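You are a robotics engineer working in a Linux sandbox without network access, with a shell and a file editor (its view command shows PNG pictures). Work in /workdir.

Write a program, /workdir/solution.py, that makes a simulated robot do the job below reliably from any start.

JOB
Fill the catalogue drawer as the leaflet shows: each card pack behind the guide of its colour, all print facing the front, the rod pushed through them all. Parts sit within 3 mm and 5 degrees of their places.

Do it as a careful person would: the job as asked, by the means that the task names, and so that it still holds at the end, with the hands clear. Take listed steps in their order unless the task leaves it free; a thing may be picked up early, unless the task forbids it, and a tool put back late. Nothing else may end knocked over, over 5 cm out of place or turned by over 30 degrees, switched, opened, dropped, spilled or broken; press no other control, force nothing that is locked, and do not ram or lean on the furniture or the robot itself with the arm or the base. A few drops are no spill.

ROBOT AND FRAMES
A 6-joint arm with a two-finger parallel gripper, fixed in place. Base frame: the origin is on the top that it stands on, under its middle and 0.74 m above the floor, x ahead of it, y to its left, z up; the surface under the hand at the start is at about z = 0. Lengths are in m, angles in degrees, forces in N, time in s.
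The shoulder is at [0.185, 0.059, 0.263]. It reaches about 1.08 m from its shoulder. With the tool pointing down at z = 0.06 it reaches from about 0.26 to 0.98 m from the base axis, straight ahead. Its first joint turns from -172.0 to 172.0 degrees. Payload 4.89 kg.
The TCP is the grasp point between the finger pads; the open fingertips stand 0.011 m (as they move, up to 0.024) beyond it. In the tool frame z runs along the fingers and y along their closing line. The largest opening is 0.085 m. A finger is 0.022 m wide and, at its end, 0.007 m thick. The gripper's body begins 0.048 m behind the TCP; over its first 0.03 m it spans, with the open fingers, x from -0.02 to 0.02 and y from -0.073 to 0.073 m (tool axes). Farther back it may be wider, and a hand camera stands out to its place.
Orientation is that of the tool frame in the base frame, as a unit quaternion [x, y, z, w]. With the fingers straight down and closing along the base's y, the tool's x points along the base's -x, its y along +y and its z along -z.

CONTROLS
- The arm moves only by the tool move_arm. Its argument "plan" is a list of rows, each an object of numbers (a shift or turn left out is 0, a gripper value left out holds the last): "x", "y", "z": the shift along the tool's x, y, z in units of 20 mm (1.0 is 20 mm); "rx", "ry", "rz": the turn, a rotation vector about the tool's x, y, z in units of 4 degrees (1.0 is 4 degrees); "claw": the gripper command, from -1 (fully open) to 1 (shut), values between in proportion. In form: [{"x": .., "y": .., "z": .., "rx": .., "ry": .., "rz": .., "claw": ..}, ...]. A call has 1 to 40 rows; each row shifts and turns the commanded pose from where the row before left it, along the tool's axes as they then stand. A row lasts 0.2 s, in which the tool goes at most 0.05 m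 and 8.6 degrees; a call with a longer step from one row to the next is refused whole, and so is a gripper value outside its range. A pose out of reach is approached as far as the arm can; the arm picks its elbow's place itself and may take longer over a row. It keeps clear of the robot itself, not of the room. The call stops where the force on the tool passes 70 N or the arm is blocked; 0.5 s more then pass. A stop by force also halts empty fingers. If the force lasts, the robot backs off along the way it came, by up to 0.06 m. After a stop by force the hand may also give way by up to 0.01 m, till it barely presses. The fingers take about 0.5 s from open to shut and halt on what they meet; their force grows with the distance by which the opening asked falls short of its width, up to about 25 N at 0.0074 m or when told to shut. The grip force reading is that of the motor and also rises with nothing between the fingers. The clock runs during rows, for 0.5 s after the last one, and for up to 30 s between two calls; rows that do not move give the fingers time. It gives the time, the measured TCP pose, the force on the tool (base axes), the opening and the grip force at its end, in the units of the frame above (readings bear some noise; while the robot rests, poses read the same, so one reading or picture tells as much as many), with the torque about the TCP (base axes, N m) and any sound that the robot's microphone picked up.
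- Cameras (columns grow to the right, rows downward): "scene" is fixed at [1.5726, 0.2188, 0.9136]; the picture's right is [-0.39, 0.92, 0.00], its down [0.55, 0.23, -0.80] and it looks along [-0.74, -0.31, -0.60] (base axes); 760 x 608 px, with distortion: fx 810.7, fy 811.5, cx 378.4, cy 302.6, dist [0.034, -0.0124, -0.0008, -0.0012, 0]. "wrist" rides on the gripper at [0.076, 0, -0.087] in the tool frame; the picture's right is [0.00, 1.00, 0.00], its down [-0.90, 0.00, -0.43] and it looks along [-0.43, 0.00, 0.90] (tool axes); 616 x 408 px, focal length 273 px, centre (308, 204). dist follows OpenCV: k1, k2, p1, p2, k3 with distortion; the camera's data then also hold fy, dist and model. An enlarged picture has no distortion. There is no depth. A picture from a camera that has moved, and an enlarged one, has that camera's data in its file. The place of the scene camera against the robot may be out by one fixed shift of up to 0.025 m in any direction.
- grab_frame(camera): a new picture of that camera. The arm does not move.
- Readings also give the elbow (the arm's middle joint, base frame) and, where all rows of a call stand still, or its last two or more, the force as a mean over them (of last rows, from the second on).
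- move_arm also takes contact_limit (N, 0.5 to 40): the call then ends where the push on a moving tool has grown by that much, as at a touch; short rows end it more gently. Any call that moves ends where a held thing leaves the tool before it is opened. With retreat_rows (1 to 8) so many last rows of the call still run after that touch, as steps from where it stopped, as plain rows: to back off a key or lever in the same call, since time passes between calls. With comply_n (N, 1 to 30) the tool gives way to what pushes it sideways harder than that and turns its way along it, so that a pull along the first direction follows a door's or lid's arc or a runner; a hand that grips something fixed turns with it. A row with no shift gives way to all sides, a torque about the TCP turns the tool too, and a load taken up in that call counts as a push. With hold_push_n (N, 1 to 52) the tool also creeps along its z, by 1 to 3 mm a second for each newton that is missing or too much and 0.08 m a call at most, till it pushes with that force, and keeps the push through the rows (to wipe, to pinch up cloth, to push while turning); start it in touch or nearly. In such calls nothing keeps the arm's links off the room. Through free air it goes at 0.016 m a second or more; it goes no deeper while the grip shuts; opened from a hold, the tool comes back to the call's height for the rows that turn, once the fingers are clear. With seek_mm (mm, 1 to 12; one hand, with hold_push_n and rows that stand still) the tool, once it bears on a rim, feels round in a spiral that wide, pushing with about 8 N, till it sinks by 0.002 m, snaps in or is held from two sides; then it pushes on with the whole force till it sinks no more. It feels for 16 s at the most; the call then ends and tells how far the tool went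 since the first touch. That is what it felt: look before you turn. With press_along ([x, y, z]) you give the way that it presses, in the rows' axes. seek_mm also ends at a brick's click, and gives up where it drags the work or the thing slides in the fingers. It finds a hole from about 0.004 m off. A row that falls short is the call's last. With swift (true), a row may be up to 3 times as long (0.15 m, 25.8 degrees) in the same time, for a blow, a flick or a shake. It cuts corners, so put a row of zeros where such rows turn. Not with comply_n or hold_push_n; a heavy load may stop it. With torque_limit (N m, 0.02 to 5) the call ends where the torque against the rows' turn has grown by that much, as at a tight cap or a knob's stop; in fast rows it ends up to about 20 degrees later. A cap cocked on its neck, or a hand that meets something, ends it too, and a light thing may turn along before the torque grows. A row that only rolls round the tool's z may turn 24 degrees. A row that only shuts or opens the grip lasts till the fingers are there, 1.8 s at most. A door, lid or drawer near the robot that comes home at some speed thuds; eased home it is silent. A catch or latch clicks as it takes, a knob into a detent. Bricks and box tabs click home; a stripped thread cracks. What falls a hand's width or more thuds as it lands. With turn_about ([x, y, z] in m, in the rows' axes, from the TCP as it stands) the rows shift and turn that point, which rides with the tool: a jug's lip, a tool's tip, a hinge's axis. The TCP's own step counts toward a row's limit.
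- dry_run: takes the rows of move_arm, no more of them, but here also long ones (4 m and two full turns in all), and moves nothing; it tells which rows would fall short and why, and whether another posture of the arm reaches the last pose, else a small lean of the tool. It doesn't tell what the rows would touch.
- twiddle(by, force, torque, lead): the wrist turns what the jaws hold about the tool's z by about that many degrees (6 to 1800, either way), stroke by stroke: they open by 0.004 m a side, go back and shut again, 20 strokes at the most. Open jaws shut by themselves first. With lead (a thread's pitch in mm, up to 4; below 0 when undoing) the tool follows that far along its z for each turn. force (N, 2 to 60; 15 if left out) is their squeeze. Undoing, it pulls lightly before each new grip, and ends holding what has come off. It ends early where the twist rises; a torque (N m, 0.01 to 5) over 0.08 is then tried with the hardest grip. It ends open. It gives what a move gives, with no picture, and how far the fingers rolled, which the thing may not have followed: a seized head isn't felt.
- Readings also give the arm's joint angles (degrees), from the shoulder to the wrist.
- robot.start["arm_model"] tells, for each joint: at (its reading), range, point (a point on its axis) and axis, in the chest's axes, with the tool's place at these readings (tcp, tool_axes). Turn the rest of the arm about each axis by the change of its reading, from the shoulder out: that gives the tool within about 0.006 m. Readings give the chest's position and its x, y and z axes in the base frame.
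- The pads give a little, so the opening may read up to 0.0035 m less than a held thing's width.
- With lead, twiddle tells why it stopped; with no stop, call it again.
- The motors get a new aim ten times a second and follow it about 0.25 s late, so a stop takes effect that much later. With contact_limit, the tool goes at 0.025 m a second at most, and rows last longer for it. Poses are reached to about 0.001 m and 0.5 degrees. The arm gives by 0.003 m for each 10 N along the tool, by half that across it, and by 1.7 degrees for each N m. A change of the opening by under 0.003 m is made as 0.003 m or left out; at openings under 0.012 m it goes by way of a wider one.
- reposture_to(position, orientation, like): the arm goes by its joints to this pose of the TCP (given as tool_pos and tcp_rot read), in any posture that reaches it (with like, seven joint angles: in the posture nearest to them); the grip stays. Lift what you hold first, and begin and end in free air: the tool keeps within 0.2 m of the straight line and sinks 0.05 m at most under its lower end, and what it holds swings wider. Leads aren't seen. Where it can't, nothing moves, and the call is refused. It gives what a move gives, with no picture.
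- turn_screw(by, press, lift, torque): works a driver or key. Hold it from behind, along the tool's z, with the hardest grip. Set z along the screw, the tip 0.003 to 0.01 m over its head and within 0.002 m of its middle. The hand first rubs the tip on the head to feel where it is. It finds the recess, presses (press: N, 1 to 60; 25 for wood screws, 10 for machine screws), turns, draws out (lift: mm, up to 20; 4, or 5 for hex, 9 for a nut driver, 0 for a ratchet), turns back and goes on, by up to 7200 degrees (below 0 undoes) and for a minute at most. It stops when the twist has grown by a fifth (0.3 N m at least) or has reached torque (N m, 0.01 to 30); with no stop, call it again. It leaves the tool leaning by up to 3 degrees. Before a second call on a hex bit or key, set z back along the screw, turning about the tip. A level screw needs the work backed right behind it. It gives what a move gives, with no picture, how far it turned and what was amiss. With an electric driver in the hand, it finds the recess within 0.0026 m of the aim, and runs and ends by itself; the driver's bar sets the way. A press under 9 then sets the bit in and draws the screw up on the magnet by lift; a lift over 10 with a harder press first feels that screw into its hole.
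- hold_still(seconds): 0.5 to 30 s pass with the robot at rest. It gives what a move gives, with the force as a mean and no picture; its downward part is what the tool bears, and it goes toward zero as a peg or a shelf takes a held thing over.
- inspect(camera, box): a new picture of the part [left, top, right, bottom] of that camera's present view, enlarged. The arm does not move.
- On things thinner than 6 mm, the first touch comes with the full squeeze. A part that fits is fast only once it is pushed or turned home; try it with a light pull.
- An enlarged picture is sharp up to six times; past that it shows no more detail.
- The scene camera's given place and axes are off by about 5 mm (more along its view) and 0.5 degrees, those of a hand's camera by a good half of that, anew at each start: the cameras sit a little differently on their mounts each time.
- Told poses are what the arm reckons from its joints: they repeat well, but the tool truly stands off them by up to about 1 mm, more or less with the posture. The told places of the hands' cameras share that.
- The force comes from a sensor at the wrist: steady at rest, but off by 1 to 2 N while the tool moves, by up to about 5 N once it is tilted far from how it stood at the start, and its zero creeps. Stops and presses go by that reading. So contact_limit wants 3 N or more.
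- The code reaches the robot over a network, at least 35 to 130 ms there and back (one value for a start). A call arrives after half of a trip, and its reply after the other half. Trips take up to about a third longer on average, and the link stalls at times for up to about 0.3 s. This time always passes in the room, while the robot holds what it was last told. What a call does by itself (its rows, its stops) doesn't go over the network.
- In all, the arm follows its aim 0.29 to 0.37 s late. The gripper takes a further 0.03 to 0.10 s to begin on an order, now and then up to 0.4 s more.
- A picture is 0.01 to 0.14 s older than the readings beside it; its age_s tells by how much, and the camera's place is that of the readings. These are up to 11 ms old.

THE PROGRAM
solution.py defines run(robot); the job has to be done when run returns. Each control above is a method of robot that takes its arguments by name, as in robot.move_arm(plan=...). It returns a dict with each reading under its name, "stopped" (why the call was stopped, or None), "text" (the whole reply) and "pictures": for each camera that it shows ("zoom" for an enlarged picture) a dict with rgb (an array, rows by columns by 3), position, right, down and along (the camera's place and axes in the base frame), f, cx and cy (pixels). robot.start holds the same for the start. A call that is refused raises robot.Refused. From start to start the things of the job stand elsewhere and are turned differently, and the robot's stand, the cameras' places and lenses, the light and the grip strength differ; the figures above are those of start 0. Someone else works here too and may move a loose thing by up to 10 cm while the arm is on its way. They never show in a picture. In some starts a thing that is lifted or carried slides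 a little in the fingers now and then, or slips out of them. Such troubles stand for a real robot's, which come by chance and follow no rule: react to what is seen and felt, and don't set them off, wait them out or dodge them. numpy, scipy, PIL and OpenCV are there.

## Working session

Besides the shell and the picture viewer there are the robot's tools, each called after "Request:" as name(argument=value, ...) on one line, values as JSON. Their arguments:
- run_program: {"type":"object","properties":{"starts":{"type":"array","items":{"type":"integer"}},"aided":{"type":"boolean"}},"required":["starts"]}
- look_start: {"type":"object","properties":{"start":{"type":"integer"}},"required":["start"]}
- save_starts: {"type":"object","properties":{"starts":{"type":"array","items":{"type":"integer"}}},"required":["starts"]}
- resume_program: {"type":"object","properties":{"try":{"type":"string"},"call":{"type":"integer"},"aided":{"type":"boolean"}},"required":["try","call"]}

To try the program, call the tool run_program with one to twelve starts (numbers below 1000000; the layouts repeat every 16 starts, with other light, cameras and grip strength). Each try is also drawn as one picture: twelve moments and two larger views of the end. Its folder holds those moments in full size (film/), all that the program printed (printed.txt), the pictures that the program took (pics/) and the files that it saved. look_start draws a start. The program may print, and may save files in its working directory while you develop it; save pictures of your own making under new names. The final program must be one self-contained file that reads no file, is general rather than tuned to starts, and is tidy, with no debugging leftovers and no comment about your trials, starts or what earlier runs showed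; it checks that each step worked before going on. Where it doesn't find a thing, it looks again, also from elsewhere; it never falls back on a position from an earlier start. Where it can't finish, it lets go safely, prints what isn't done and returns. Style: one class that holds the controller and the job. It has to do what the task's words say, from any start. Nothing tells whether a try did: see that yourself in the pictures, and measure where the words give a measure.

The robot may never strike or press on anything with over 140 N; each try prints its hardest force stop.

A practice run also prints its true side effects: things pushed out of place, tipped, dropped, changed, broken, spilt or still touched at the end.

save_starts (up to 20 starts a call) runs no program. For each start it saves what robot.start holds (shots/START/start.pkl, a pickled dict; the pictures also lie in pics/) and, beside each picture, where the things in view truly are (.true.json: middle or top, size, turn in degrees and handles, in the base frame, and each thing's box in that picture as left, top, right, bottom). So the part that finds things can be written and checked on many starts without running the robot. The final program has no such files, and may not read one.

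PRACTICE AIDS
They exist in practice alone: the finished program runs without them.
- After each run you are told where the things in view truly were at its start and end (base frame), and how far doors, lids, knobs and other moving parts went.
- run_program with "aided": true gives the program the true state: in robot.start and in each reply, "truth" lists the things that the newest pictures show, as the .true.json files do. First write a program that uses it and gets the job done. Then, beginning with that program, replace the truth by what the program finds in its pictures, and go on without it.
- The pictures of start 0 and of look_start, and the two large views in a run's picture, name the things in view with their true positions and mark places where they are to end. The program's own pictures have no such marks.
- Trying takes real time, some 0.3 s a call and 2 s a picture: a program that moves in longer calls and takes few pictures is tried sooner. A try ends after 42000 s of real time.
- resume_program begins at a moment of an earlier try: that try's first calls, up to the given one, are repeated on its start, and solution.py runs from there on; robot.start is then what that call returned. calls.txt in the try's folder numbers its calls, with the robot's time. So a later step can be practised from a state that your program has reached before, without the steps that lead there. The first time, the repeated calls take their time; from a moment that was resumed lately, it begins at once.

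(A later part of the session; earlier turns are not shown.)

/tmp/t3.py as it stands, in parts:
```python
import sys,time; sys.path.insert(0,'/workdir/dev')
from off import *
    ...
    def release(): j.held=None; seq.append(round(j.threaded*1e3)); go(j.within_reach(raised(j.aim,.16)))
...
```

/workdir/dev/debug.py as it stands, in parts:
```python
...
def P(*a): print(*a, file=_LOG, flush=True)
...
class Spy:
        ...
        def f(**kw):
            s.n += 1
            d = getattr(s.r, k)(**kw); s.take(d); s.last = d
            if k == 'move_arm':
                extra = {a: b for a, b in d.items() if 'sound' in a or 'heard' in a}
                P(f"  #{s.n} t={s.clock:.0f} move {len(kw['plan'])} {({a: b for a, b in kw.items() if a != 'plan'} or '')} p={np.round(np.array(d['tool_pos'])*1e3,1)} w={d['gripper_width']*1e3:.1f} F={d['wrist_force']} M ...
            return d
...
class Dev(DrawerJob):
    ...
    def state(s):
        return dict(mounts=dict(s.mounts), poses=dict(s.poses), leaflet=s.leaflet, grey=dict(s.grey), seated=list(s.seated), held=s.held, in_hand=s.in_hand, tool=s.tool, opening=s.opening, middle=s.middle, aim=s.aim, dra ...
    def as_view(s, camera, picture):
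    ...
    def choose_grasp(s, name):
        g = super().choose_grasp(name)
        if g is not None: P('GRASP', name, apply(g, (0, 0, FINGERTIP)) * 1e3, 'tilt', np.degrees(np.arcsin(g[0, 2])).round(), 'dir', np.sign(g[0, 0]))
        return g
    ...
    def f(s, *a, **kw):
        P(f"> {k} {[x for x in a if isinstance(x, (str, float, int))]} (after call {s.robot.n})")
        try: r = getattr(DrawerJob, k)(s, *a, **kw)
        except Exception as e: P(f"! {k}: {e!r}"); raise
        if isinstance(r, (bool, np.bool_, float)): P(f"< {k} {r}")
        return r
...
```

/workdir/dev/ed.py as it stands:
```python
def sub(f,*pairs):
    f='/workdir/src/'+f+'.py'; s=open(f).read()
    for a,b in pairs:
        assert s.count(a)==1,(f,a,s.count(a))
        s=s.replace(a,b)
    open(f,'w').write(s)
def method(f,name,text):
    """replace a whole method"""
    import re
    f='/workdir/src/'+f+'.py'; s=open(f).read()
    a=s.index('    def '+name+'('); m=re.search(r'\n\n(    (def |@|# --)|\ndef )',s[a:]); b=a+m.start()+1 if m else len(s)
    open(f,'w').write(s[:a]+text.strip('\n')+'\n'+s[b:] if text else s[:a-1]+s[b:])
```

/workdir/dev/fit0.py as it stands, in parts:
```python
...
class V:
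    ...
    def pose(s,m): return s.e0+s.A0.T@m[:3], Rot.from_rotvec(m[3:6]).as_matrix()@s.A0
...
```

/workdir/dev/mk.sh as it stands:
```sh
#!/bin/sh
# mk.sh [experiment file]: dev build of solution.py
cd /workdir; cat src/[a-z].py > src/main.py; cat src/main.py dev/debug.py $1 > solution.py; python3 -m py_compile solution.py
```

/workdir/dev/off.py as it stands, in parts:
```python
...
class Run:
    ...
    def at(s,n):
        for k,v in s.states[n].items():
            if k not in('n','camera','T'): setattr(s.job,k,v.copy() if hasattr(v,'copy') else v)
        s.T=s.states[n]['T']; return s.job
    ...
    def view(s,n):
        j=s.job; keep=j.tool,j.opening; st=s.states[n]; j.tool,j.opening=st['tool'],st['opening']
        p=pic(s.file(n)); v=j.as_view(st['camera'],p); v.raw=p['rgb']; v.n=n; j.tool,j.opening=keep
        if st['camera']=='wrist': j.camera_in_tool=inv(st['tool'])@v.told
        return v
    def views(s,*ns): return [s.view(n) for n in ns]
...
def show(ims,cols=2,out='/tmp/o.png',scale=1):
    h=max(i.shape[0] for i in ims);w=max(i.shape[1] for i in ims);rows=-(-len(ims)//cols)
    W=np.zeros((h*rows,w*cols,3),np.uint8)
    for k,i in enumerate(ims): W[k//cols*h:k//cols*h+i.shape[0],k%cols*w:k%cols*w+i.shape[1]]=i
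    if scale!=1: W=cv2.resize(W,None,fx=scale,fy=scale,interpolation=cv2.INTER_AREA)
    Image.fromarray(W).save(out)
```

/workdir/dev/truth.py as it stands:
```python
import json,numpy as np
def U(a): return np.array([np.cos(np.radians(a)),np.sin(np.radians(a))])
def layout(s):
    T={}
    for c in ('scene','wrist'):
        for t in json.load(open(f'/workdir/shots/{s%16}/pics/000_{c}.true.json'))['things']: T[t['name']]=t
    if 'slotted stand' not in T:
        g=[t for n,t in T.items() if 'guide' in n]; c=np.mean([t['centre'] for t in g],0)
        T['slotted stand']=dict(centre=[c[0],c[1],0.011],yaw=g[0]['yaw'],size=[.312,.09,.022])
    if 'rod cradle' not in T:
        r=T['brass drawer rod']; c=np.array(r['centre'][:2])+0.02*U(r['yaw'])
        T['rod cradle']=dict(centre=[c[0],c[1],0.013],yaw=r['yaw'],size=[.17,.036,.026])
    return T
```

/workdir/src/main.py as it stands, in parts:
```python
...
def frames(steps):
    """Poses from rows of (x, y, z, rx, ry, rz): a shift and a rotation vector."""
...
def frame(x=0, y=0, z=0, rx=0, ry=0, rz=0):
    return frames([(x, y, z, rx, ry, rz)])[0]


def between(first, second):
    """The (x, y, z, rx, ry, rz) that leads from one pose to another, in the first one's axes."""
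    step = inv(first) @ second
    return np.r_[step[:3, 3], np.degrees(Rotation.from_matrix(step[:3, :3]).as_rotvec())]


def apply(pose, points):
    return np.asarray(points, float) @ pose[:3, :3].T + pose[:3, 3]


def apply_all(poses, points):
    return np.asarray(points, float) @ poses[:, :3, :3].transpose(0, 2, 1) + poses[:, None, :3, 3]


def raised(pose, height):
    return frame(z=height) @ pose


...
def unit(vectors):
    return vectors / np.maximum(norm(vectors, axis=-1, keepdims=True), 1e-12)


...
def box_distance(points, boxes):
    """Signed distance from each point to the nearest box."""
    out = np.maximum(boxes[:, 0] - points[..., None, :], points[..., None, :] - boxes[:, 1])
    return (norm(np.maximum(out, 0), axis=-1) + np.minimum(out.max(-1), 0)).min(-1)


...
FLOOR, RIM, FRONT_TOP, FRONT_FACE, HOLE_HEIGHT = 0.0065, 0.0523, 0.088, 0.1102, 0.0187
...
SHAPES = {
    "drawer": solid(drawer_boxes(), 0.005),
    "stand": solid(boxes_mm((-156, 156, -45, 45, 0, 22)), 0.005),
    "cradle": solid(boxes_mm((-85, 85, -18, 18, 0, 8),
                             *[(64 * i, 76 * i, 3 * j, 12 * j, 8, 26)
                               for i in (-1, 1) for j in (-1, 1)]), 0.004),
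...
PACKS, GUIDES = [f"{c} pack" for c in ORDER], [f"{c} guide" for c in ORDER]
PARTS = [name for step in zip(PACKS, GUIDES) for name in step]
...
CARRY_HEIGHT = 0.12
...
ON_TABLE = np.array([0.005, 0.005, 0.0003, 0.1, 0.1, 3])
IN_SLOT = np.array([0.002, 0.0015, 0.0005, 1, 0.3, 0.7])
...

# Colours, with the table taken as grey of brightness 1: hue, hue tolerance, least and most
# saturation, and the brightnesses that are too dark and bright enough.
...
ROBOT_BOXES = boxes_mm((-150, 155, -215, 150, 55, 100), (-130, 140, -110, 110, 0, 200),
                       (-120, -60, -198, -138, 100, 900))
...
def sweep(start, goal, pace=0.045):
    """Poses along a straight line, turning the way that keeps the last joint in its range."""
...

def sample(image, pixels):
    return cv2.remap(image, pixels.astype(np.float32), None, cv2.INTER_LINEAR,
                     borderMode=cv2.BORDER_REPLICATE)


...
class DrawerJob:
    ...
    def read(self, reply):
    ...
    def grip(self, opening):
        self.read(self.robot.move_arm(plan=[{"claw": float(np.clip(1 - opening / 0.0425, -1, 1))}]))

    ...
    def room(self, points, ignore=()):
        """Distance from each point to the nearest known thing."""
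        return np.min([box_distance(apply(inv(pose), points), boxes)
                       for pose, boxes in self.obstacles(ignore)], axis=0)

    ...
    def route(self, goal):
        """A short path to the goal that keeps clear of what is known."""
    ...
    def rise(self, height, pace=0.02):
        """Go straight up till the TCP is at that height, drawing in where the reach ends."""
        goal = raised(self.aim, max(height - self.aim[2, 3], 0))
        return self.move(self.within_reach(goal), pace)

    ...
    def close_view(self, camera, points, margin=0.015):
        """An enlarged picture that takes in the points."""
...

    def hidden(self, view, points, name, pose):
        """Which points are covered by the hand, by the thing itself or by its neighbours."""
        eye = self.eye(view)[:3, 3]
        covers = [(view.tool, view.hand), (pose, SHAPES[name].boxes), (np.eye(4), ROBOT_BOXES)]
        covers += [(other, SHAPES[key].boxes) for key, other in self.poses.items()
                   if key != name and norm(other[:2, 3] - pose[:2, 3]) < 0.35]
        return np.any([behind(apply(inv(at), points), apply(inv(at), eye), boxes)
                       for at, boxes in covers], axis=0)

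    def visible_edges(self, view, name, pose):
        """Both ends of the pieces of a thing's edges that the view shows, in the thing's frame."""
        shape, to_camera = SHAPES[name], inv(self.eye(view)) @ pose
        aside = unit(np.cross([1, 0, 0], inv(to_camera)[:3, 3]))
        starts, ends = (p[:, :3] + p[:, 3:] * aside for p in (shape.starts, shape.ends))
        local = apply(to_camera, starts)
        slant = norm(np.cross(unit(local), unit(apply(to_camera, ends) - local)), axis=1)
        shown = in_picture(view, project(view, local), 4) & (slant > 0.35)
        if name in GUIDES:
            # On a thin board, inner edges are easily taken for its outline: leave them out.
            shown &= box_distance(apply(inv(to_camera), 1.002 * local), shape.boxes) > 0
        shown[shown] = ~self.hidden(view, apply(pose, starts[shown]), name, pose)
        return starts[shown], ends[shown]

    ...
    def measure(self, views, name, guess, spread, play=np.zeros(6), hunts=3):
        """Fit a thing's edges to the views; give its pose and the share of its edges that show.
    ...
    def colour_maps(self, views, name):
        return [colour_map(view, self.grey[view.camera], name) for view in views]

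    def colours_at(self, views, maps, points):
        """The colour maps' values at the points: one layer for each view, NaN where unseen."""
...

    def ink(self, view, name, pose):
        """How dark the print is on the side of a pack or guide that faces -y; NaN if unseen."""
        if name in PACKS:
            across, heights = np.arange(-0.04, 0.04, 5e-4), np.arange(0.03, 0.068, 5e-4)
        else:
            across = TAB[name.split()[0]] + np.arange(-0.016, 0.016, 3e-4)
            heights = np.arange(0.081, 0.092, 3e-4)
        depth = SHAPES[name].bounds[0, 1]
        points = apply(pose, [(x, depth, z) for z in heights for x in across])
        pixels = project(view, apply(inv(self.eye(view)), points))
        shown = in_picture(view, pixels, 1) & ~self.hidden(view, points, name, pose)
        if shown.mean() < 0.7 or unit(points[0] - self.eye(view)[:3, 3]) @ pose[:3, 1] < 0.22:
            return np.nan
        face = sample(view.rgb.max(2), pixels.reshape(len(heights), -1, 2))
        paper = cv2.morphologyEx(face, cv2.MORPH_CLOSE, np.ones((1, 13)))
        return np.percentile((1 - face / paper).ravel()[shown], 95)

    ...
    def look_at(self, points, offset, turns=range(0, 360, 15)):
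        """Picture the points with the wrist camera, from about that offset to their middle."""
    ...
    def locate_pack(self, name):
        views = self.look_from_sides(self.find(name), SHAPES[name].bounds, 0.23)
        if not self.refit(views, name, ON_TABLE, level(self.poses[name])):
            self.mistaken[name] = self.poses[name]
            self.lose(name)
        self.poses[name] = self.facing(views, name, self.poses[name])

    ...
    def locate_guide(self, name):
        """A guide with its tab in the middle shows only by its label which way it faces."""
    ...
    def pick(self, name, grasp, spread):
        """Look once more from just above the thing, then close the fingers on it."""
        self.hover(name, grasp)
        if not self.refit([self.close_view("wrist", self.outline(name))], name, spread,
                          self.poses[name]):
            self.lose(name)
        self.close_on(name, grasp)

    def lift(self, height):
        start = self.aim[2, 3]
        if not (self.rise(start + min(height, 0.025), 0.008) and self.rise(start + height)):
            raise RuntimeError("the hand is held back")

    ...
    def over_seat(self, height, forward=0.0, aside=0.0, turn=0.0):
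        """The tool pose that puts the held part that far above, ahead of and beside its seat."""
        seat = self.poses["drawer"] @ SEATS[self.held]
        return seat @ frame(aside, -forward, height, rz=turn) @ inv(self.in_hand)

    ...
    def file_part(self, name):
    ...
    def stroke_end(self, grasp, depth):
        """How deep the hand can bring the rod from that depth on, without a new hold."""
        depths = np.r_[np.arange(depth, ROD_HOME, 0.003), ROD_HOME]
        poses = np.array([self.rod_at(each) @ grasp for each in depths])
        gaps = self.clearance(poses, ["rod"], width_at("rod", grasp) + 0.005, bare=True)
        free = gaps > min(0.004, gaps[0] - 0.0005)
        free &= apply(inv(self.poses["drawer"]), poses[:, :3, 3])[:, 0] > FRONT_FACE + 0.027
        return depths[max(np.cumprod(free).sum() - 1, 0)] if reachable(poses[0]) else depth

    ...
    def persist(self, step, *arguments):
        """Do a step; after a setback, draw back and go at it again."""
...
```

```bash
cd /workdir && cat > /tmp/e.py <<'EOF'
import sys; sys.path.insert(0,'/workdir/dev')
from ed import *
sub('e',('''gaps > min(0.004, gaps[0] - 0.0005)''','''gaps > np.clip(gaps[0] - 0.0005, 0.0015 if depth > 0 else 0.004, 0.004)'''))
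EOF
python3 /tmp/e.py; python3 /tmp/t3.py | cut -c1-140 | grep -v "'way', [57])"
cat > dev/x10.py <<'EOF'
def experiment(job):
    """drop things on purpose and take pictures"""
    rs = np.random.default_rng(int(abs(job.lenses['scene'].rgb.sum())) % 100000)
    job.persist(job.get_bearings)
    for name in PARTS:
        try:
            if name in PACKS: job.locate_pack(name)
            else: job.locate_guide(name)
            job.pick(name, job.choose_grasp(name), ON_TABLE / 2 if name in PACKS else IN_SLOT)
            if rs.random() < (0.4 if name in PACKS else 0.55):
                u = rs.random()
                job.lift(min(0.05 + u * 0.17, CARRY_HEIGHT + FLOOR))
                path = job.route(job.over_seat(CARRY_HEIGHT)) if u > 0.45 else sweep(job.aim, raised(job.aim, 0.03), 0.006)
                k = rs.integers(1, 6) if u > 0.45 else 0
                poses = [job.aim, *path[:k + 3]]
                plan = [dict(zip(("x", "y", "z", "rx", "ry", "rz"), map(float, between(a, b) / [0.02, 0.02, 0.02, 4, 4, 4]))) for a, b in zip(poses, poses[1:])]
                plan[min(k, len(plan) - 1)]['claw'] = 0.0
                job.held = None; job.read(job.robot.move_arm(plan=plan + [{'x': 0.0}])); job.aim = poses[-1]
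                del job.poses[name]; at = (job.tool @ job.in_hand)[:2, 3]
                job.rise(0.23); job.grip(0.085); ns = []
                for o in ((0.13, 0.05), (-0.13, 0.05), (0, -0.1)):
                    job.look_at(np.array([[*at, 0.04]]) + [[.15, 0, 0], [-.15, 0, 0], [0, .15, 0], [0, -.15, 0]], (*o, 0.3)); ns.append(job.robot.n)
                job.close_view('scene', np.array([[*at, 0.04]]), 0.2); ns.append(job.robot.n)
                t = job.robot.T[name]; c = np.array(t['centre'])
                for o in ((0.1, 0.07), (-0.1, 0.07), (0, -0.12)):
                    job.look_at(c + [[.07, 0, 0], [-.07, 0, 0], [0, .07, 0], [0, -.07, 0]], (*o, 0.22)); ns.append(job.robot.n)
                job.close_view('scene', c[None], 0.09); ns.append(job.robot.n)
                P('DROP', (name, round(float(u), 2), ns, at.round(3).tolist(), t))
            else:
                job.lift(CARRY_HEIGHT + FLOOR); job.file_part(name)
        except RuntimeError as e:
            P('SKIP', name, e)
            if job.held: job.release()
            job.rise(0.23)
EOF
dev/mk.sh dev/x10.py; sed -i "s/leaflet=s.leaflet,/leaflet=s.leaflet, table=s.table, last_seen=dict(s.last_seen),/" dev/debug.py; dev/mk.sh dev/x10.py
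```

```text
(no output)
```

Request:
run_program(starts=[64,66,67,70,74,77], aided=true)

```text
start 64: the program ran to its end; ended at 454 s after 281 calls; force stops 0; side effects: none; picture: runs/029_start64/film.png
truly, at the start (base frame, m): catalogue drawer middle [0.495, -0.215, 0.044], turned 180.0 degrees; green card pack middle [0.719, -0.214, 0.038], turned -180.0 degrees; green guide board middle [0.118, -0.299, 0.053], turned -178.0 degrees; pink card pack middle [0.86, -0.043, 0.038], turned 143.0 degrees; pink guide board middle [0.277, -0.263, 0.053], turned -178.0 degrees; yellow card pack middle [0.746, -0.355, 0.038], turned 166.0 degrees; yellow guide board middle [0.279, -0.323, 0.053], turned -178.0 degrees; blue card pack middle [0.921, -0.413, 0.038], turned 158.0 degrees; blue guide board middle [0.117, -0.269, 0.053], turned -178.0 degrees; white card pack middle [0.573, -0.096, 0.038], turned -11.0 degrees; white guide board middle [0.119, -0.329, 0.053], turned -178.0 degrees; orange card pack middle [0.922, -0.194, 0.038], turned 146.0 degrees; orange guide board middle [0.278, -0.293, 0.053], turned -178.0 degrees; brass drawer rod middle [0.352, -0.052, 0.022], turned 167.0 degrees; slotted stand middle [0.198, -0.296, 0.011], turned -178.0 degrees; leaflet middle [0.546, -0.515, 0.133], turned -178.0 degrees
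truly, at the end (base frame, m): catalogue drawer middle [0.495, -0.215, 0.044], turned 180.0 degrees; green card pack middle [0.424, -0.216, 0.044], turned -90.0 degrees; green guide board middle [0.12, -0.299, 0.053], turned -178.0 degrees; pink card pack middle [0.801, -0.087, 0.038], turned 159.0 degrees; pink guide board middle [0.439, -0.215, 0.054], turned -90.0 degrees; yellow card pack middle [0.746, -0.355, 0.038], turned 166.0 degrees; yellow guide board middle [0.245, -0.347, 0.021], turned -45.0 degrees; blue card pack middle [0.522, -0.215, 0.065], turned -91.0 degrees; blue guide board middle [0.117, -0.267, 0.053], turned -178.0 degrees; white card pack middle [0.555, -0.215, 0.044], turned -90.0 degrees; white guide board middle [0.539, -0.215, 0.054], turned -90.0 degrees; orange card pack middle [0.853, -0.194, 0.038], turned 171.0 degrees; orange guide board middle [0.572, -0.216, 0.054], turned -90.0 degrees; brass drawer rod middle [0.352, -0.052, 0.022], turned 167.0 degrees; slotted stand middle [0.198, -0.296, 0.011], turned -178.0 degrees; leaflet middle [0.546, -0.515, 0.133], turned -178.0 degrees

start 66: the program ran to its end; ended at 515 s after 327 calls; force stops 0; side effects: none; picture: runs/029_start66/film.png
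truly, at the start (base frame, m): catalogue drawer middle [0.462, -0.297, 0.044], turned 176.0 degrees; green card pack middle [0.677, -0.296, 0.038], turned 165.0 degrees; green guide board middle [0.081, -0.295, 0.053], turned 178.0 degrees; pink card pack middle [0.85, -0.113, 0.038], turned 58.0 degrees; pink guide board middle [0.242, -0.272, 0.053], turned 178.0 degrees; yellow card pack middle [0.667, -0.383, 0.038], turned 178.0 degrees; yellow guide board middle [0.239, -0.332, 0.053], turned 178.0 degrees; blue card pack middle [0.927, -0.363, 0.038], turned 170.0 degrees; blue guide board middle [0.082, -0.265, 0.053], turned 178.0 degrees; white card pack middle [0.681, -0.103, 0.038], turned 162.0 degrees; white guide board middle [0.079, -0.325, 0.053], turned 178.0 degrees; orange card pack middle [0.755, -0.204, 0.038], turned -176.0 degrees; orange guide board middle [0.24, -0.302, 0.053], turned 178.0 degrees; brass drawer rod middle [0.329, -0.045, 0.022], turned -156.0 degrees; leaflet middle [0.621, -0.535, 0.133], turned -175.0 degrees; slotted stand middle [0.16, -0.299, 0.011], turned 178.0 degrees
truly, at the end (base frame, m): catalogue drawer middle [0.462, -0.297, 0.044], turned 176.0 degrees; green card pack middle [0.632, -0.219, 0.012], turned 141.0 degrees; green guide board middle [0.079, -0.295, 0.053], turned 177.0 degrees; pink card pack middle [0.422, -0.295, 0.044], turned -94.0 degrees; pink guide board middle [0.269, -0.193, 0.012], turned -141.0 degrees; yellow card pack middle [0.455, -0.296, 0.044], turned -94.0 degrees; yellow guide board middle [0.267, -0.324, 0.024], turned -160.0 degrees; blue card pack middle [0.489, -0.299, 0.044], turned -94.0 degrees; blue guide board middle [0.472, -0.297, 0.054], turned -94.0 degrees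; white card pack middle [0.68, -0.103, 0.038], turned 161.0 degrees; white guide board middle [0.081, -0.325, 0.053], turned 178.0 degrees; orange card pack middle [0.756, -0.2, 0.038], turned 180.0 degrees; orange guide board middle [0.538, -0.303, 0.054], turned -94.0 degrees; brass drawer rod middle [0.329, -0.045, 0.022], turned -156.0 degrees; slotted stand middle [0.16, -0.299, 0.011], turned 178.0 degrees; rod cradle middle [0.31, -0.053, 0.013], turned -156.0 degrees

start 67: the program ran to its end; ended at 556 s after 342 calls; force stops 0; side effects: none; picture: runs/029_start67/film.png
truly, at the start (base frame, m): catalogue drawer middle [0.436, -0.288, 0.044], turned -171.0 degrees; green card pack middle [0.669, -0.295, 0.038], turned -179.0 degrees; green guide board middle [0.018, -0.324, 0.053], turned -176.0 degrees; pink card pack middle [0.787, -0.119, 0.038], turned 147.0 degrees; pink guide board middle [0.176, -0.283, 0.053], turned -176.0 degrees; yellow card pack middle [0.636, -0.382, 0.038], turned 125.0 degrees; yellow guide board middle [0.18, -0.343, 0.053], turned -176.0 degrees; blue card pack middle [0.777, -0.443, 0.038], turned 156.0 degrees; blue guide board middle [0.016, -0.294, 0.053], turned -176.0 degrees; white card pack middle [0.51, -0.072, 0.038], turned -144.0 degrees; white guide board middle [0.02, -0.353, 0.053], turned -176.0 degrees; orange card pack middle [0.817, -0.34, 0.038], turned 149.0 degrees; orange guide board middle [0.178, -0.313, 0.053], turned -176.0 degrees; brass drawer rod middle [0.26, -0.132, 0.022], turned -164.0 degrees; leaflet middle [0.461, -0.561, 0.133], turned -178.0 degrees; slotted stand middle [0.098, -0.318, 0.011], turned -176.0 degrees
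truly, at the end (base frame, m): catalogue drawer middle [0.436, -0.288, 0.044], turned -171.0 degrees; green card pack middle [0.642, -0.297, 0.038], turned -168.0 degrees; green guide board middle [0.087, -0.333, 0.069], turned -165.0 degrees; pink card pack middle [0.398, -0.295, 0.044], turned -81.0 degrees; pink guide board middle [0.381, -0.298, 0.054], turned -81.0 degrees; yellow card pack middle [0.43, -0.289, 0.044], turned -81.0 degrees; yellow guide board middle [0.414, -0.292, 0.054], turned -81.0 degrees; blue card pack middle [0.777, -0.443, 0.038], turned 155.0 degrees; blue guide board middle [0.018, -0.293, 0.053], turned -176.0 degrees; white card pack middle [0.495, -0.277, 0.044], turned -80.0 degrees; white guide board middle [0.02, -0.356, 0.053], turned -176.0 degrees; orange card pack middle [0.528, -0.273, 0.044], turned -81.0 degrees; orange guide board middle [0.511, -0.276, 0.054], turned -81.0 degrees; brass drawer rod middle [0.26, -0.132, 0.022], turned -164.0 degrees; slotted stand middle [0.098, -0.318, 0.011], turned -176.0 degrees; leaflet middle [0.461, -0.561, 0.133], turned -178.0 degrees

start 70: the program ran to its end; ended at 492 s after 284 calls; force stops 0; side effects: none; picture: runs/029_start70/film.png
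truly, at the start (base frame, m): catalogue drawer middle [0.462, -0.324, 0.044], turned 153.0 degrees; green card pack middle [0.733, -0.283, 0.038], turned -178.0 degrees; green guide board middle [0.057, -0.279, 0.053], turned 165.0 degrees; pink card pack middle [0.9, -0.142, 0.038], turned -146.0 degrees; pink guide board middle [0.219, -0.292, 0.053], turned 165.0 degrees; yellow card pack middle [0.724, -0.38, 0.038], turned 17.0 degrees; yellow guide board middle [0.203, -0.35, 0.053], turned 165.0 degrees; blue card pack middle [0.92, -0.353, 0.038], turned 173.0 degrees; blue guide board middle [0.065, -0.25, 0.053], turned 165.0 degrees; white card pack middle [0.642, -0.118, 0.038], turned -178.0 degrees; white guide board middle [0.049, -0.308, 0.053], turned 165.0 degrees; orange card pack middle [0.87, -0.235, 0.038], turned -175.0 degrees; orange guide board middle [0.211, -0.321, 0.053], turned 165.0 degrees; brass drawer rod middle [0.298, -0.065, 0.022], turned 162.0 degrees; leaflet middle [0.54, -0.569, 0.133], turned 180.0 degrees
truly, at the end (base frame, m): catalogue drawer middle [0.462, -0.324, 0.044], turned 153.0 degrees; green card pack middle [0.688, -0.32, 0.012], turned -63.0 degrees; green guide board middle [0.057, -0.279, 0.053], turned 165.0 degrees; pink card pack middle [0.924, -0.168, 0.012], turned -164.0 degrees; pink guide board middle [0.251, -0.293, 0.07], turned 179.0 degrees; yellow card pack middle [0.456, -0.321, 0.044], turned -117.0 degrees; yellow guide board middle [0.441, -0.314, 0.054], turned -117.0 degrees; blue card pack middle [0.894, -0.35, 0.038], turned 173.0 degrees; blue guide board middle [0.064, -0.266, 0.066], turned 164.0 degrees; white card pack middle [0.516, -0.35, 0.044], turned -117.0 degrees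; white guide board middle [0.5, -0.343, 0.054], turned -116.0 degrees; orange card pack middle [0.875, -0.286, 0.012], turned -175.0 degrees; orange guide board middle [0.53, -0.359, 0.054], turned -117.0 degrees; brass drawer rod middle [0.298, -0.065, 0.022], turned 162.0 degrees; slotted stand middle [0.134, -0.3, 0.011], turned 165.0 degrees; rod cradle middle [0.279, -0.058, 0.013], turned 162.0 degrees

start 74: the program ran to its end; ended at 552 s after 335 calls; force stops 0; side effects: none; picture: runs/029_start74/film.png
truly, at the start (base frame, m): catalogue drawer middle [0.447, -0.366, 0.044], turned 159.0 degrees; green card pack middle [0.674, -0.348, 0.038], turned 177.0 degrees; green guide board middle [0.024, -0.471, 0.053], turned -156.0 degrees; pink card pack middle [0.834, -0.147, 0.038], turned -178.0 degrees; pink guide board middle [0.158, -0.378, 0.053], turned -156.0 degrees; yellow card pack middle [0.681, -0.433, 0.038], turned -40.0 degrees; yellow guide board middle [0.182, -0.433, 0.053], turned -156.0 degrees; blue card pack middle [0.82, -0.531, 0.038], turned -164.0 degrees; blue guide board middle [0.012, -0.443, 0.053], turned -156.0 degrees; white card pack middle [0.649, -0.185, 0.038], turned 159.0 degrees; white guide board middle [0.036, -0.498, 0.053], turned -156.0 degrees; orange card pack middle [0.819, -0.442, 0.038], turned -156.0 degrees; orange guide board middle [0.17, -0.405, 0.053], turned -156.0 degrees; brass drawer rod middle [0.3, -0.128, 0.022], turned 162.0 degrees; leaflet middle [0.525, -0.597, 0.133], turned 180.0 degrees; slotted stand middle [0.097, -0.438, 0.011], turned -156.0 degrees
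truly, at the end (base frame, m): catalogue drawer middle [0.447, -0.366, 0.044], turned 159.0 degrees; green card pack middle [0.742, -0.314, 0.012], turned 0.0 degrees; green guide board middle [0.076, -0.426, 0.065], turned -147.0 degrees; pink card pack middle [0.411, -0.353, 0.044], turned -111.0 degrees; pink guide board middle [0.395, -0.347, 0.054], turned -111.0 degrees; yellow card pack middle [0.442, -0.365, 0.044], turned -110.0 degrees; yellow guide board middle [0.273, -0.435, 0.018], turned -83.0 degrees; blue card pack middle [0.81, -0.524, 0.038], turned -163.0 degrees; blue guide board middle [0.011, -0.441, 0.053], turned -156.0 degrees; white card pack middle [0.65, -0.184, 0.038], turned 160.0 degrees; white guide board middle [0.173, -0.517, 0.002], turned -158.0 degrees; orange card pack middle [0.535, -0.4, 0.044], turned -111.0 degrees; orange guide board middle [0.518, -0.394, 0.054], turned -111.0 degrees; brass drawer rod middle [0.3, -0.128, 0.022], turned 162.0 degrees; slotted stand middle [0.097, -0.438, 0.011], turned -156.0 degrees; leaflet middle [0.525, -0.597, 0.133], turned 180.0 degrees

start 77: the program ran to its end; ended at 485 s after 309 calls; force stops 0; side effects: none; picture: runs/029_start77/film.png
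truly, at the start (base frame, m): catalogue drawer middle [0.517, -0.359, 0.044], turned 175.0 degrees; green card pack middle [0.721, -0.367, 0.038], turned -172.0 degrees; green guide board middle [0.104, -0.393, 0.053], turned -175.0 degrees; pink card pack middle [0.834, -0.161, 0.038], turned -43.0 degrees; pink guide board middle [0.261, -0.349, 0.053], turned -175.0 degrees; yellow card pack middle [0.731, -0.42, 0.038], turned -177.0 degrees; yellow guide board middle [0.266, -0.409, 0.053], turned -175.0 degrees; blue card pack middle [0.884, -0.448, 0.038], turned 173.0 degrees; blue guide board middle [0.101, -0.363, 0.053], turned -175.0 degrees; white card pack middle [0.661, -0.153, 0.038], turned -173.0 degrees; white guide board middle [0.106, -0.423, 0.053], turned -175.0 degrees; orange card pack middle [0.915, -0.304, 0.038], turned -162.0 degrees; orange guide board middle [0.263, -0.379, 0.053], turned -175.0 degrees; brass drawer rod middle [0.317, -0.155, 0.022], turned -147.0 degrees; rod cradle middle [0.3, -0.166, 0.013], turned -147.0 degrees; leaflet middle [0.49, -0.58, 0.133], turned 178.0 degrees
truly, at the end (base frame, m): catalogue drawer middle [0.517, -0.359, 0.044], turned 175.0 degrees; green card pack middle [0.715, -0.317, 0.012], turned -174.0 degrees; green guide board middle [0.429, -0.353, 0.054], turned -95.0 degrees; pink card pack middle [0.834, -0.161, 0.038], turned -42.0 degrees; pink guide board middle [0.461, -0.355, 0.054], turned -95.0 degrees; yellow card pack middle [0.738, -0.455, 0.038], turned -163.0 degrees; yellow guide board middle [0.266, -0.412, 0.053], turned -175.0 degrees; blue card pack middle [0.746, -0.37, 0.028], turned -174.0 degrees; blue guide board middle [0.527, -0.36, 0.054], turned -95.0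 degrees; white card pack middle [0.667, -0.203, 0.012], turned -174.0 degrees; white guide board middle [0.214, -0.401, 0.066], turned -174.0 degrees; orange card pack middle [0.609, -0.367, 0.044], turned -94.0 degrees; orange guide board middle [0.593, -0.365, 0.054], turned -95.0 degrees; brass drawer rod middle [0.317, -0.155, 0.022], turned -147.0 degrees; rod cradle middle [0.3, -0.166, 0.013], turned -147.0 degrees; leaflet middle [0.49, -0.58, 0.133], turned 178.0 degrees
```

```bash
cd /workdir && cat > dev/drops.py <<'EOF'
from off import *
def drops(g='029*'):
    out=[]
    for d in sorted(glob.glob('/workdir/runs/'+g)):
        for l in open(d+'/log.txt'):
            if l.startswith('DROP'): out.append((os.path.basename(d),*eval(l[5:])))
    return out
EOF
cat > /tmp/d1.py <<'EOF'
import sys; sys.path.insert(0,'/workdir/dev')
from drops import *
ims=[];R={}
for i,(d,name,u,ns,at,t) in enumerate(drops()):
    if t['tilt']<3 and t['centre'][2]<.056: continue
    print(i,d,name,u,ns[-1],t['centre'],t['tilt'],t['foot_top_z'],round(np.hypot(*np.subtract(at,t['centre'][:2])),3))
    r=R.setdefault(d,None) or Run(d); R[d]=r; r.at(ns[-1]); im=r.view(ns[4]).raw.copy(); cv2.putText(im,f'{i} {name}',(5,40),0,1.3,(255,255,0),3); ims.append(im)
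show(ims,5,scale=.52)
EOF
python3 /tmp/d1.py; grep -h SKIP runs/029*/log.txt
```

```text
1 029_start64 yellow guide 0.66 178 [0.238, -0.311, 0.047] 112 [-0.003, 0.097] 0.183
7 029_start66 yellow guide 0.63 225 [0.27, -0.291, 0.072] 44 [0.021, 0.122] 0.064
8 029_start66 pink guide 0.89 275 [0.269, -0.193, 0.012] 97 [-0.002, 0.027] 0.124
9 029_start66 green pack 0.85 303 [0.632, -0.219, 0.012] 90 [0.0, 0.024] 0.116
15 029_start67 green guide 0.8 342 [0.087, -0.333, 0.069] 12 [0.022, 0.116] 0.048
16 029_start70 blue guide 0.39 148 [0.064, -0.268, 0.065] 22 [0.018, 0.112] 0.019
17 029_start70 pink pack 0.39 222 [0.924, -0.168, 0.012] 90 [0.0, 0.024] 0.037
18 029_start70 pink guide 0.52 251 [0.251, -0.293, 0.07] 0 [0.022, 0.118] 0.064
19 029_start70 green pack 0.79 279 [0.688, -0.32, 0.012] 90 [0.0, 0.024] 0.193
21 029_start74 white guide 0.87 135 [0.173, -0.517, 0.002] 90 [0.0, 0.003] 0.118
24 029_start74 yellow guide 0.79 232 [0.273, -0.435, 0.018] 94 [-0.001, 0.037] 0.08
25 029_start74 green pack 0.95 311 [0.742, -0.314, 0.012] 90 [0.0, 0.024] 0.252
26 029_start74 green guide 0.76 335 [0.076, -0.426, 0.065] 29 [0.022, 0.108] 0.102
27 029_start77 white pack 0.1 98 [0.667, -0.203, 0.012] 90 [0.0, 0.024] 0.05
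28 029_start77 white guide 0.85 127 [0.214, -0.402, 0.068] 22 [0.02, 0.115] 0.119
29 029_start77 blue pack 0.84 155 [0.745, -0.368, 0.087] 90 [0.075, 0.099] 0.07
SKIP blue pack the blue pack met something on its way down
SKIP blue guide there is no way to grip the blue guide
SKIP yellow pack there is no way to grip the yellow pack
SKIP orange pack the orange pack slipped out of the fingers
SKIP blue pack the blue pack slipped out of the fingers
SKIP green guide the green guide is in the fingers' way
SKIP yellow guide the yellow guide is in the fingers' way
SKIP green pack the green pack isn't where it was
```

View /tmp/o.png

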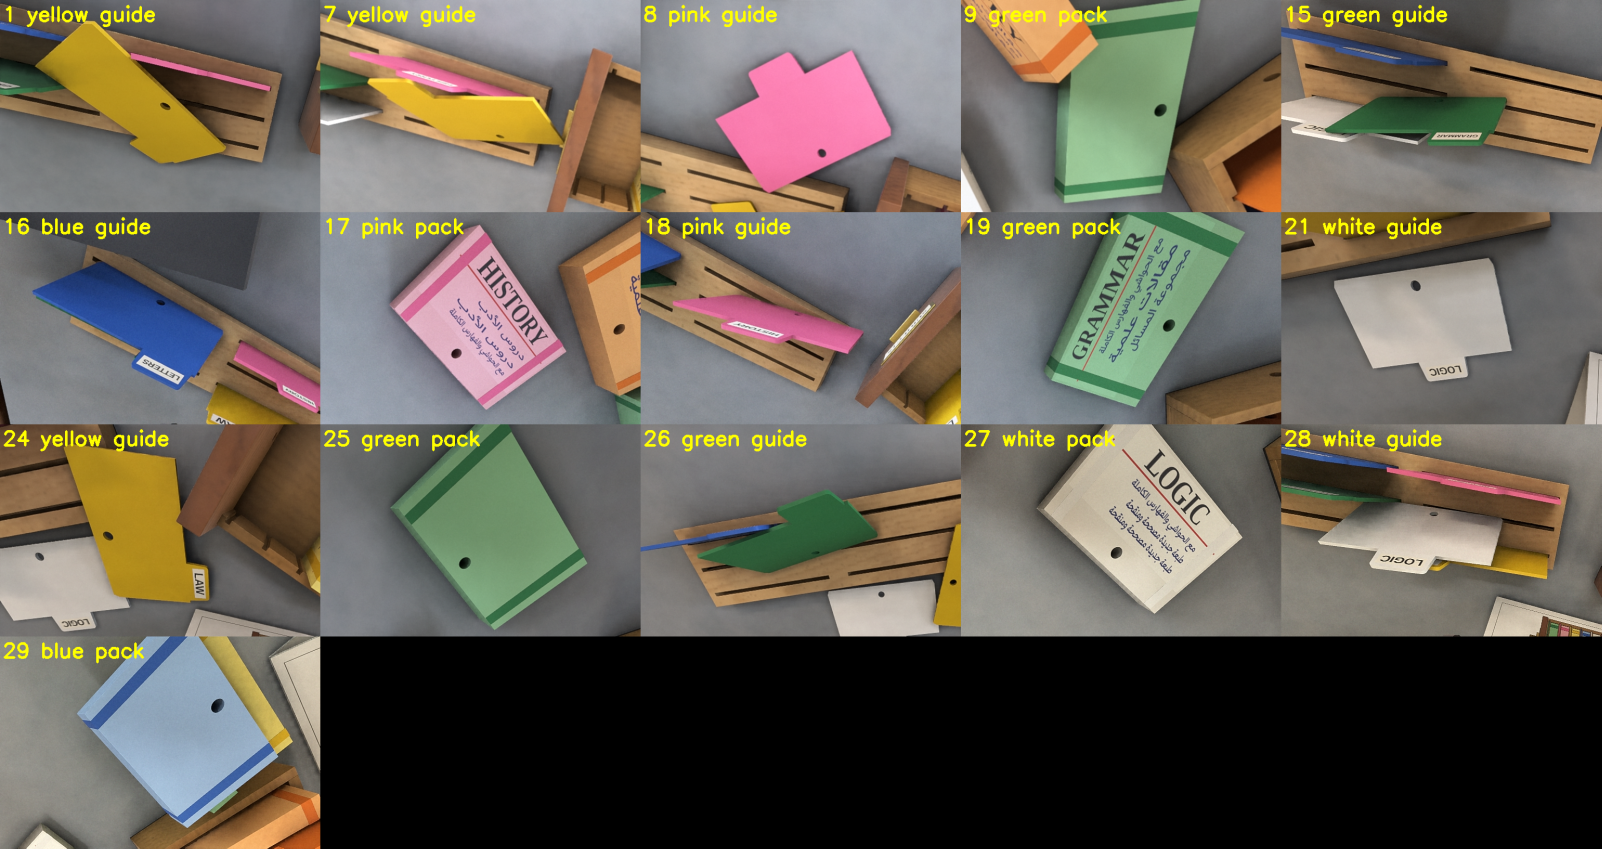

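```bash
cd /workdir && cat > /tmp/e.py <<'EOF'
import sys; sys.path.insert(0,'/workdir/dev')
from ed import *
sub('a',('''def sample(image, pixels):''','''def sample(image, pixels):'''),
('''# Colours, with the table taken''','''
def half_turns(name, pose):
    """The four poses in which a part's body fills the same room."""
    middle = frame(*SHAPES[name].boxes[0].mean(0))
    return pose @ middle @ frames(np.c_[np.zeros((4, 3)), 180 * np.eye(4, 3, -1)]) @ inv(middle)


def hems(name):
    """Points a little inside and a little outside the outlines of both faces of a part."""
    shape = SHAPES[name]
    low, high = shape.bounds + [[-0.013], [0.013]]
    points = np.random.default_rng(0).uniform(low, high, (330, 3))
    points[:, 1] = 0.8 * shape.bounds[1, 1] * np.sign(points[:, 1])
    distance = box_distance(points, shape.boxes * [1, 100, 1])
    return points[(-0.016 < distance) & (distance < -0.003)], points[abs(distance - 0.0085) < 0.004]


# Colours, with the table taken'''),
('''    def hidden(self, view, points, name, pose):
        """Which points are covered by the hand, by the thing itself or by its neighbours."""
        eye = self.eye(view)[:3, 3]
        covers = [(view.tool, view.hand), (pose, SHAPES[name].boxes), (np.eye(4), ROBOT_BOXES)]
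        covers += [(other, SHAPES[key].boxes) for key, other in self.poses.items()
                   if key != name and norm(other[:2, 3] - pose[:2, 3]) < 0.35]
''','''    def hidden(self, view, points, poses):
        """Which points the robot or the known things cover, with some things at other poses."""
        eye, middle = self.eye(view)[:3, 3], points.sum(0) / max(len(points), 1)
        covers = [(view.tool, view.hand), (np.eye(4), ROBOT_BOXES)]
        covers += [(pose, SHAPES[name].boxes) for name, pose in {**self.poses, **poses}.items()
                   if norm(pose[:2, 3] - middle[:2]) < 0.35]
'''),
('starts[shown]), name, pose)','starts[shown]), {name: pose})'))
sub('b',('self.hidden(view, points, name, pose)','self.hidden(view, points, {name: pose})'),
('''
    def ink(''','''
    def search_fallen(self, views, name, middle, extent, cell):
        """The pose, at any tilt, in which a part best fills the room that shows its colour."""
        def rate(poses):
            within, around = (
                tuple(np.clip((apply_all(poses, points - centre) - low) / cell + 0.5, 0,
                              counts - 1).astype(int).T) for points in probes)
            return filled[within].mean(0) - least[around].mean(0)

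        low = np.r_[np.subtract(middle, extent), -cell]
        counts = (np.r_[2 * np.array(extent), 0.15] / cell).astype(int)
        cells = low + cell * np.moveaxis(np.indices(counts), 0, -1)
        layers = self.colours_at(views, self.colour_maps(views, name), cells)
        least = np.nan_to_num(np.fmin.reduce(layers), nan=0.5)
        likely = np.nansum(layers, axis=0) > 1.3
        likely[likely] = self.room(cells[likely], [name]) > -0.001
        if not likely.any():
            return None, 0.0
        for view, layer in zip(views, layers):
            layer[likely] = np.where(self.hidden(view, cells[likely], {}), np.nan, layer[likely])
        filled = likely * (np.nansum(layers, axis=0) / (np.isfinite(layers).sum(0) + 0.3)) ** 2
        filled[:, :, -1] = 0
        probes, centre = hems(name), SHAPES[name].boxes[0].mean(0)
        seeds = self.random.choice(cells.reshape(-1, 3), 12000, p=unit(filled.ravel() + 1e-6) ** 2)
        poses = frames(np.c_[seeds, Rotation.random(12000, self.random).as_rotvec(degrees=True)])
        poses = poses[np.argsort(-rate(poses))[:150]]
        for size in np.geomspace(1, 0.1, 20):
            steps = self.random.normal(size=(150, 20, 6)) * size * np.repeat([0.01, 14], 3)
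            steps[:, 0] = 0
            tried = poses[:, None] @ frames(steps.reshape(-1, 6)).reshape(150, 20, 4, 4)
            scores = rate(tried.reshape(-1, 4, 4)).reshape(150, 20)
            poses = tried[np.arange(150), scores.argmax(1)]
        return poses[scores.max(1).argmax()] @ frame(*-centre), scores.max()

    def ink('''))
EOF
python3 /tmp/e.py; cat > /tmp/d2.py <<'EOF'
import sys,time; sys.path.insert(0,'/workdir/dev')
from drops import *
from multiprocessing import Pool
def one(a):
    i,(d,name,u,ns,at,t)=a
    r=Run(d); j=r.at(ns[-1]); V=r.views(*ns); c=SHAPES[name].bounds.mean(0); t0=time.process_time()
    E=lambda p:(norm(apply(p,c)-t['centre'])*1e3, np.degrees(np.arccos(p[2,2])))
    p,s=j.search_fallen(V[:4],name,at,(.27,.27),.008)
    if p is None: return f'{i} {name} none',None
    out=f'{i} {name} tilt {t["tilt"]} | {s:.2f} %.0f %.0f'%E(p)
    p,s=j.search_fallen(V[4:],name,t['centre'][:2]+np.array([.01,.01]),(.11,.11),.004)
    if p is None: return out+' none',None
    out+=f' | {s:.2f} %.0f %.0f |'%E(p)
    fits=[j.measure(V[4:],name,g,np.array([.003,.003,.003,3,3,3])) for g in half_turns(name,p)]
    p,m=max(fits,key=lambda f:f[1])
    return out+f' {np.round([f[1] for f in fits],2)} %.1f %.0f'%E(p)+f' cpu {time.process_time()-t0:.0f}',p
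with Pool(4) as P: R=P.map(one,list(enumerate(drops())))
for o,p in R: print(o)
pickle.dump([p for o,p in R],open('/tmp/fallen.pkl','wb'))
EOF
nproc; OMP_NUM_THREADS=1 python3 /tmp/d2.py
```

```text
2
0 orange pack tilt 0 | 0.67 14 174 | 0.63 10 166 | [0.87 0.49 0.49 0.87] 0.9 180 cpu 2
1 yellow guide tilt 112 | 0.74 26 17 | 0.86 3 114 | [0.92 0.72 0.65 0.73] 0.9 111 cpu 2
2 pink pack tilt 0 | 0.68 11 177 | 0.67 11 166 | [0.89 0.49 0.49 0.89] 0.6 180 cpu 2
3 green guide tilt 0 | 0.57 9 15 | 0.68 2 166 | [0.43 0.52 0.38 0.44] 15.2 2 cpu 2
4 orange pack tilt 0 | 0.48 19 179 | 0.52 13 165 | [0.91 0.4  0.4  0.9 ] 0.5 180 cpu 2
5 white pack tilt 0 | 0.57 13 3 | 0.31 18 5 | [0.82 0.82 0.82 0.82] 0.9 180 cpu 3
6 white guide tilt 0 | 0.25 30 25 | 0.28 36 83 | [0.32 0.34 0.33 0.33] 52.2 92 cpu 2
7 yellow guide tilt 44 | 0.86 2 46 | 0.86 4 39 | [0.85 0.74 0.69 0.58] 0.7 44 cpu 2
8 pink guide tilt 97 | 0.67 6 101 | 0.78 2 97 | [0.88 0.73 0.74 0.88] 1.5 97 cpu 2
9 green pack tilt 90 | 0.80 13 122 | 0.70 8 80 | [0.84 0.85 0.85 0.84] 0.6 90 cpu 3
10 green guide tilt 0 | 0.60 11 11 | 0.65 10 14 | [0.38 0.68 0.55 0.66] 18.0 178 cpu 2
11 white guide tilt 0 | 0.23 14 10 | 0.32 10 11 | [0.41 0.87 0.87 0.41] 18.9 180 cpu 2
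12 blue pack tilt 0 | 0.73 7 1 | 0.67 13 15 | [0.46 0.83 0.84 0.47] 1.5 180 cpu 2
13 blue guide tilt 0 | 0.44 1 18 | 0.67 11 11 | [0.91 0.86 0.85 0.33] 1.6 0 cpu 2
14 green pack tilt 0 | 0.67 10 1 | 0.58 11 2 | [0.87 0.87 0.87 0.87] 1.6 0 cpu 3
15 green guide tilt 12 | 0.66 3 7 | 0.72 3 12 | [0.62 0.84 0.82 0.86] 1.7 12 cpu 2
16 blue guide tilt 22 | 0.83 16 162 | 0.80 4 12 | [0.55 0.88 0.9  0.47] 18.9 158 cpu 2
17 pink pack tilt 90 | 0.67 5 81 | 0.65 6 79 | [0.92 0.92 0.92 0.92] 0.8 90 cpu 2
18 pink guide tilt 0 | 0.79 5 6 | 0.84 5 3 | [0.87 0.88 0.88 0.86] 19.4 180 cpu 2
19 green pack tilt 90 | 0.83 8 111 | 0.83 1 88 | [0.95 0.95 0.95 0.95] 0.7 90 cpu 3
20 white pack tilt 0 | 0.64 9 2 | 0.54 14 18 | [0.48 0.35 0.48 0.48] 8.5 14 cpu 3
21 white guide tilt 90 | 0.79 3 96 | 0.81 5 90 | [0.88 0.81 0.81 0.88] 0.5 90 cpu 2
22 blue pack tilt 0 | 0.77 11 3 | 0.69 14 6 | [0.84 0.84 0.85 0.85] 0.7 180 cpu 2
23 blue guide tilt 0 | 0.41 5 145 | 0.63 8 8 | [0.91 0.85 0.85 0.4 ] 1.0 0 cpu 2
24 yellow guide tilt 94 | 0.80 5 88 | 0.82 5 100 | [0.89 0.65 0.66 0.7 ] 1.0 94 cpu 2
25 green pack tilt 90 | 0.68 5 85 | 0.81 13 97 | [0.94 0.94 0.94 0.94] 1.3 90 cpu 3
26 green guide tilt 29 | 0.78 2 27 | 0.85 2 26 | [0.91 0.83 0.83 0.64] 0.6 29 cpu 2
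27 white pack tilt 90 | 0.74 10 75 | 0.49 9 87 | [0.95 0.95 0.95 0.95] 0.7 90 cpu 2
28 white guide tilt 22 | 0.54 9 153 | 0.47 25 159 | [0.28 0.22 0.19 0.3 ] 34.5 154 cpu 2
29 blue pack tilt 90 | 0.86 2 89 | 0.86 8 110 | [0.43 0.41 0.92 0.43] 1.0 90 cpu 3
30 yellow pack tilt 0 | 0.70 13 172 | 0.63 11 12 | [0.45 0.94 0.94 0.54] 1.1 180 cpu 2
31 pink pack tilt 0 | 0.68 17 8 | 0.64 12 5 | [0.89 0.9  0.9  0.9 ] 1.1 180 cpu 2
```

```bash
cd /workdir && cat > /tmp/d3.py <<'EOF'
import sys,time; sys.path.insert(0,'/workdir/dev')
from drops import *
D=drops(); ims=[]
for i in map(int,sys.argv[1:]):
    d,name,u,ns,at,t=D[i]; r=Run(d); j=r.at(ns[-1]); V=r.views(*ns[4:])
    ims+=[cv2.resize(v.raw,(616,408)) for v in V]
    for m in j.colour_maps(V,name): ims.append(cv2.resize(np.dstack([np.nan_to_num(m)*255]*2+[np.nan_to_num(m,nan=.5)*255]).astype(np.uint8),(616,408)))
show(ims,4,scale=.5)
EOF
python3 /tmp/d3.py 6 28
```

```text
(no output)
```

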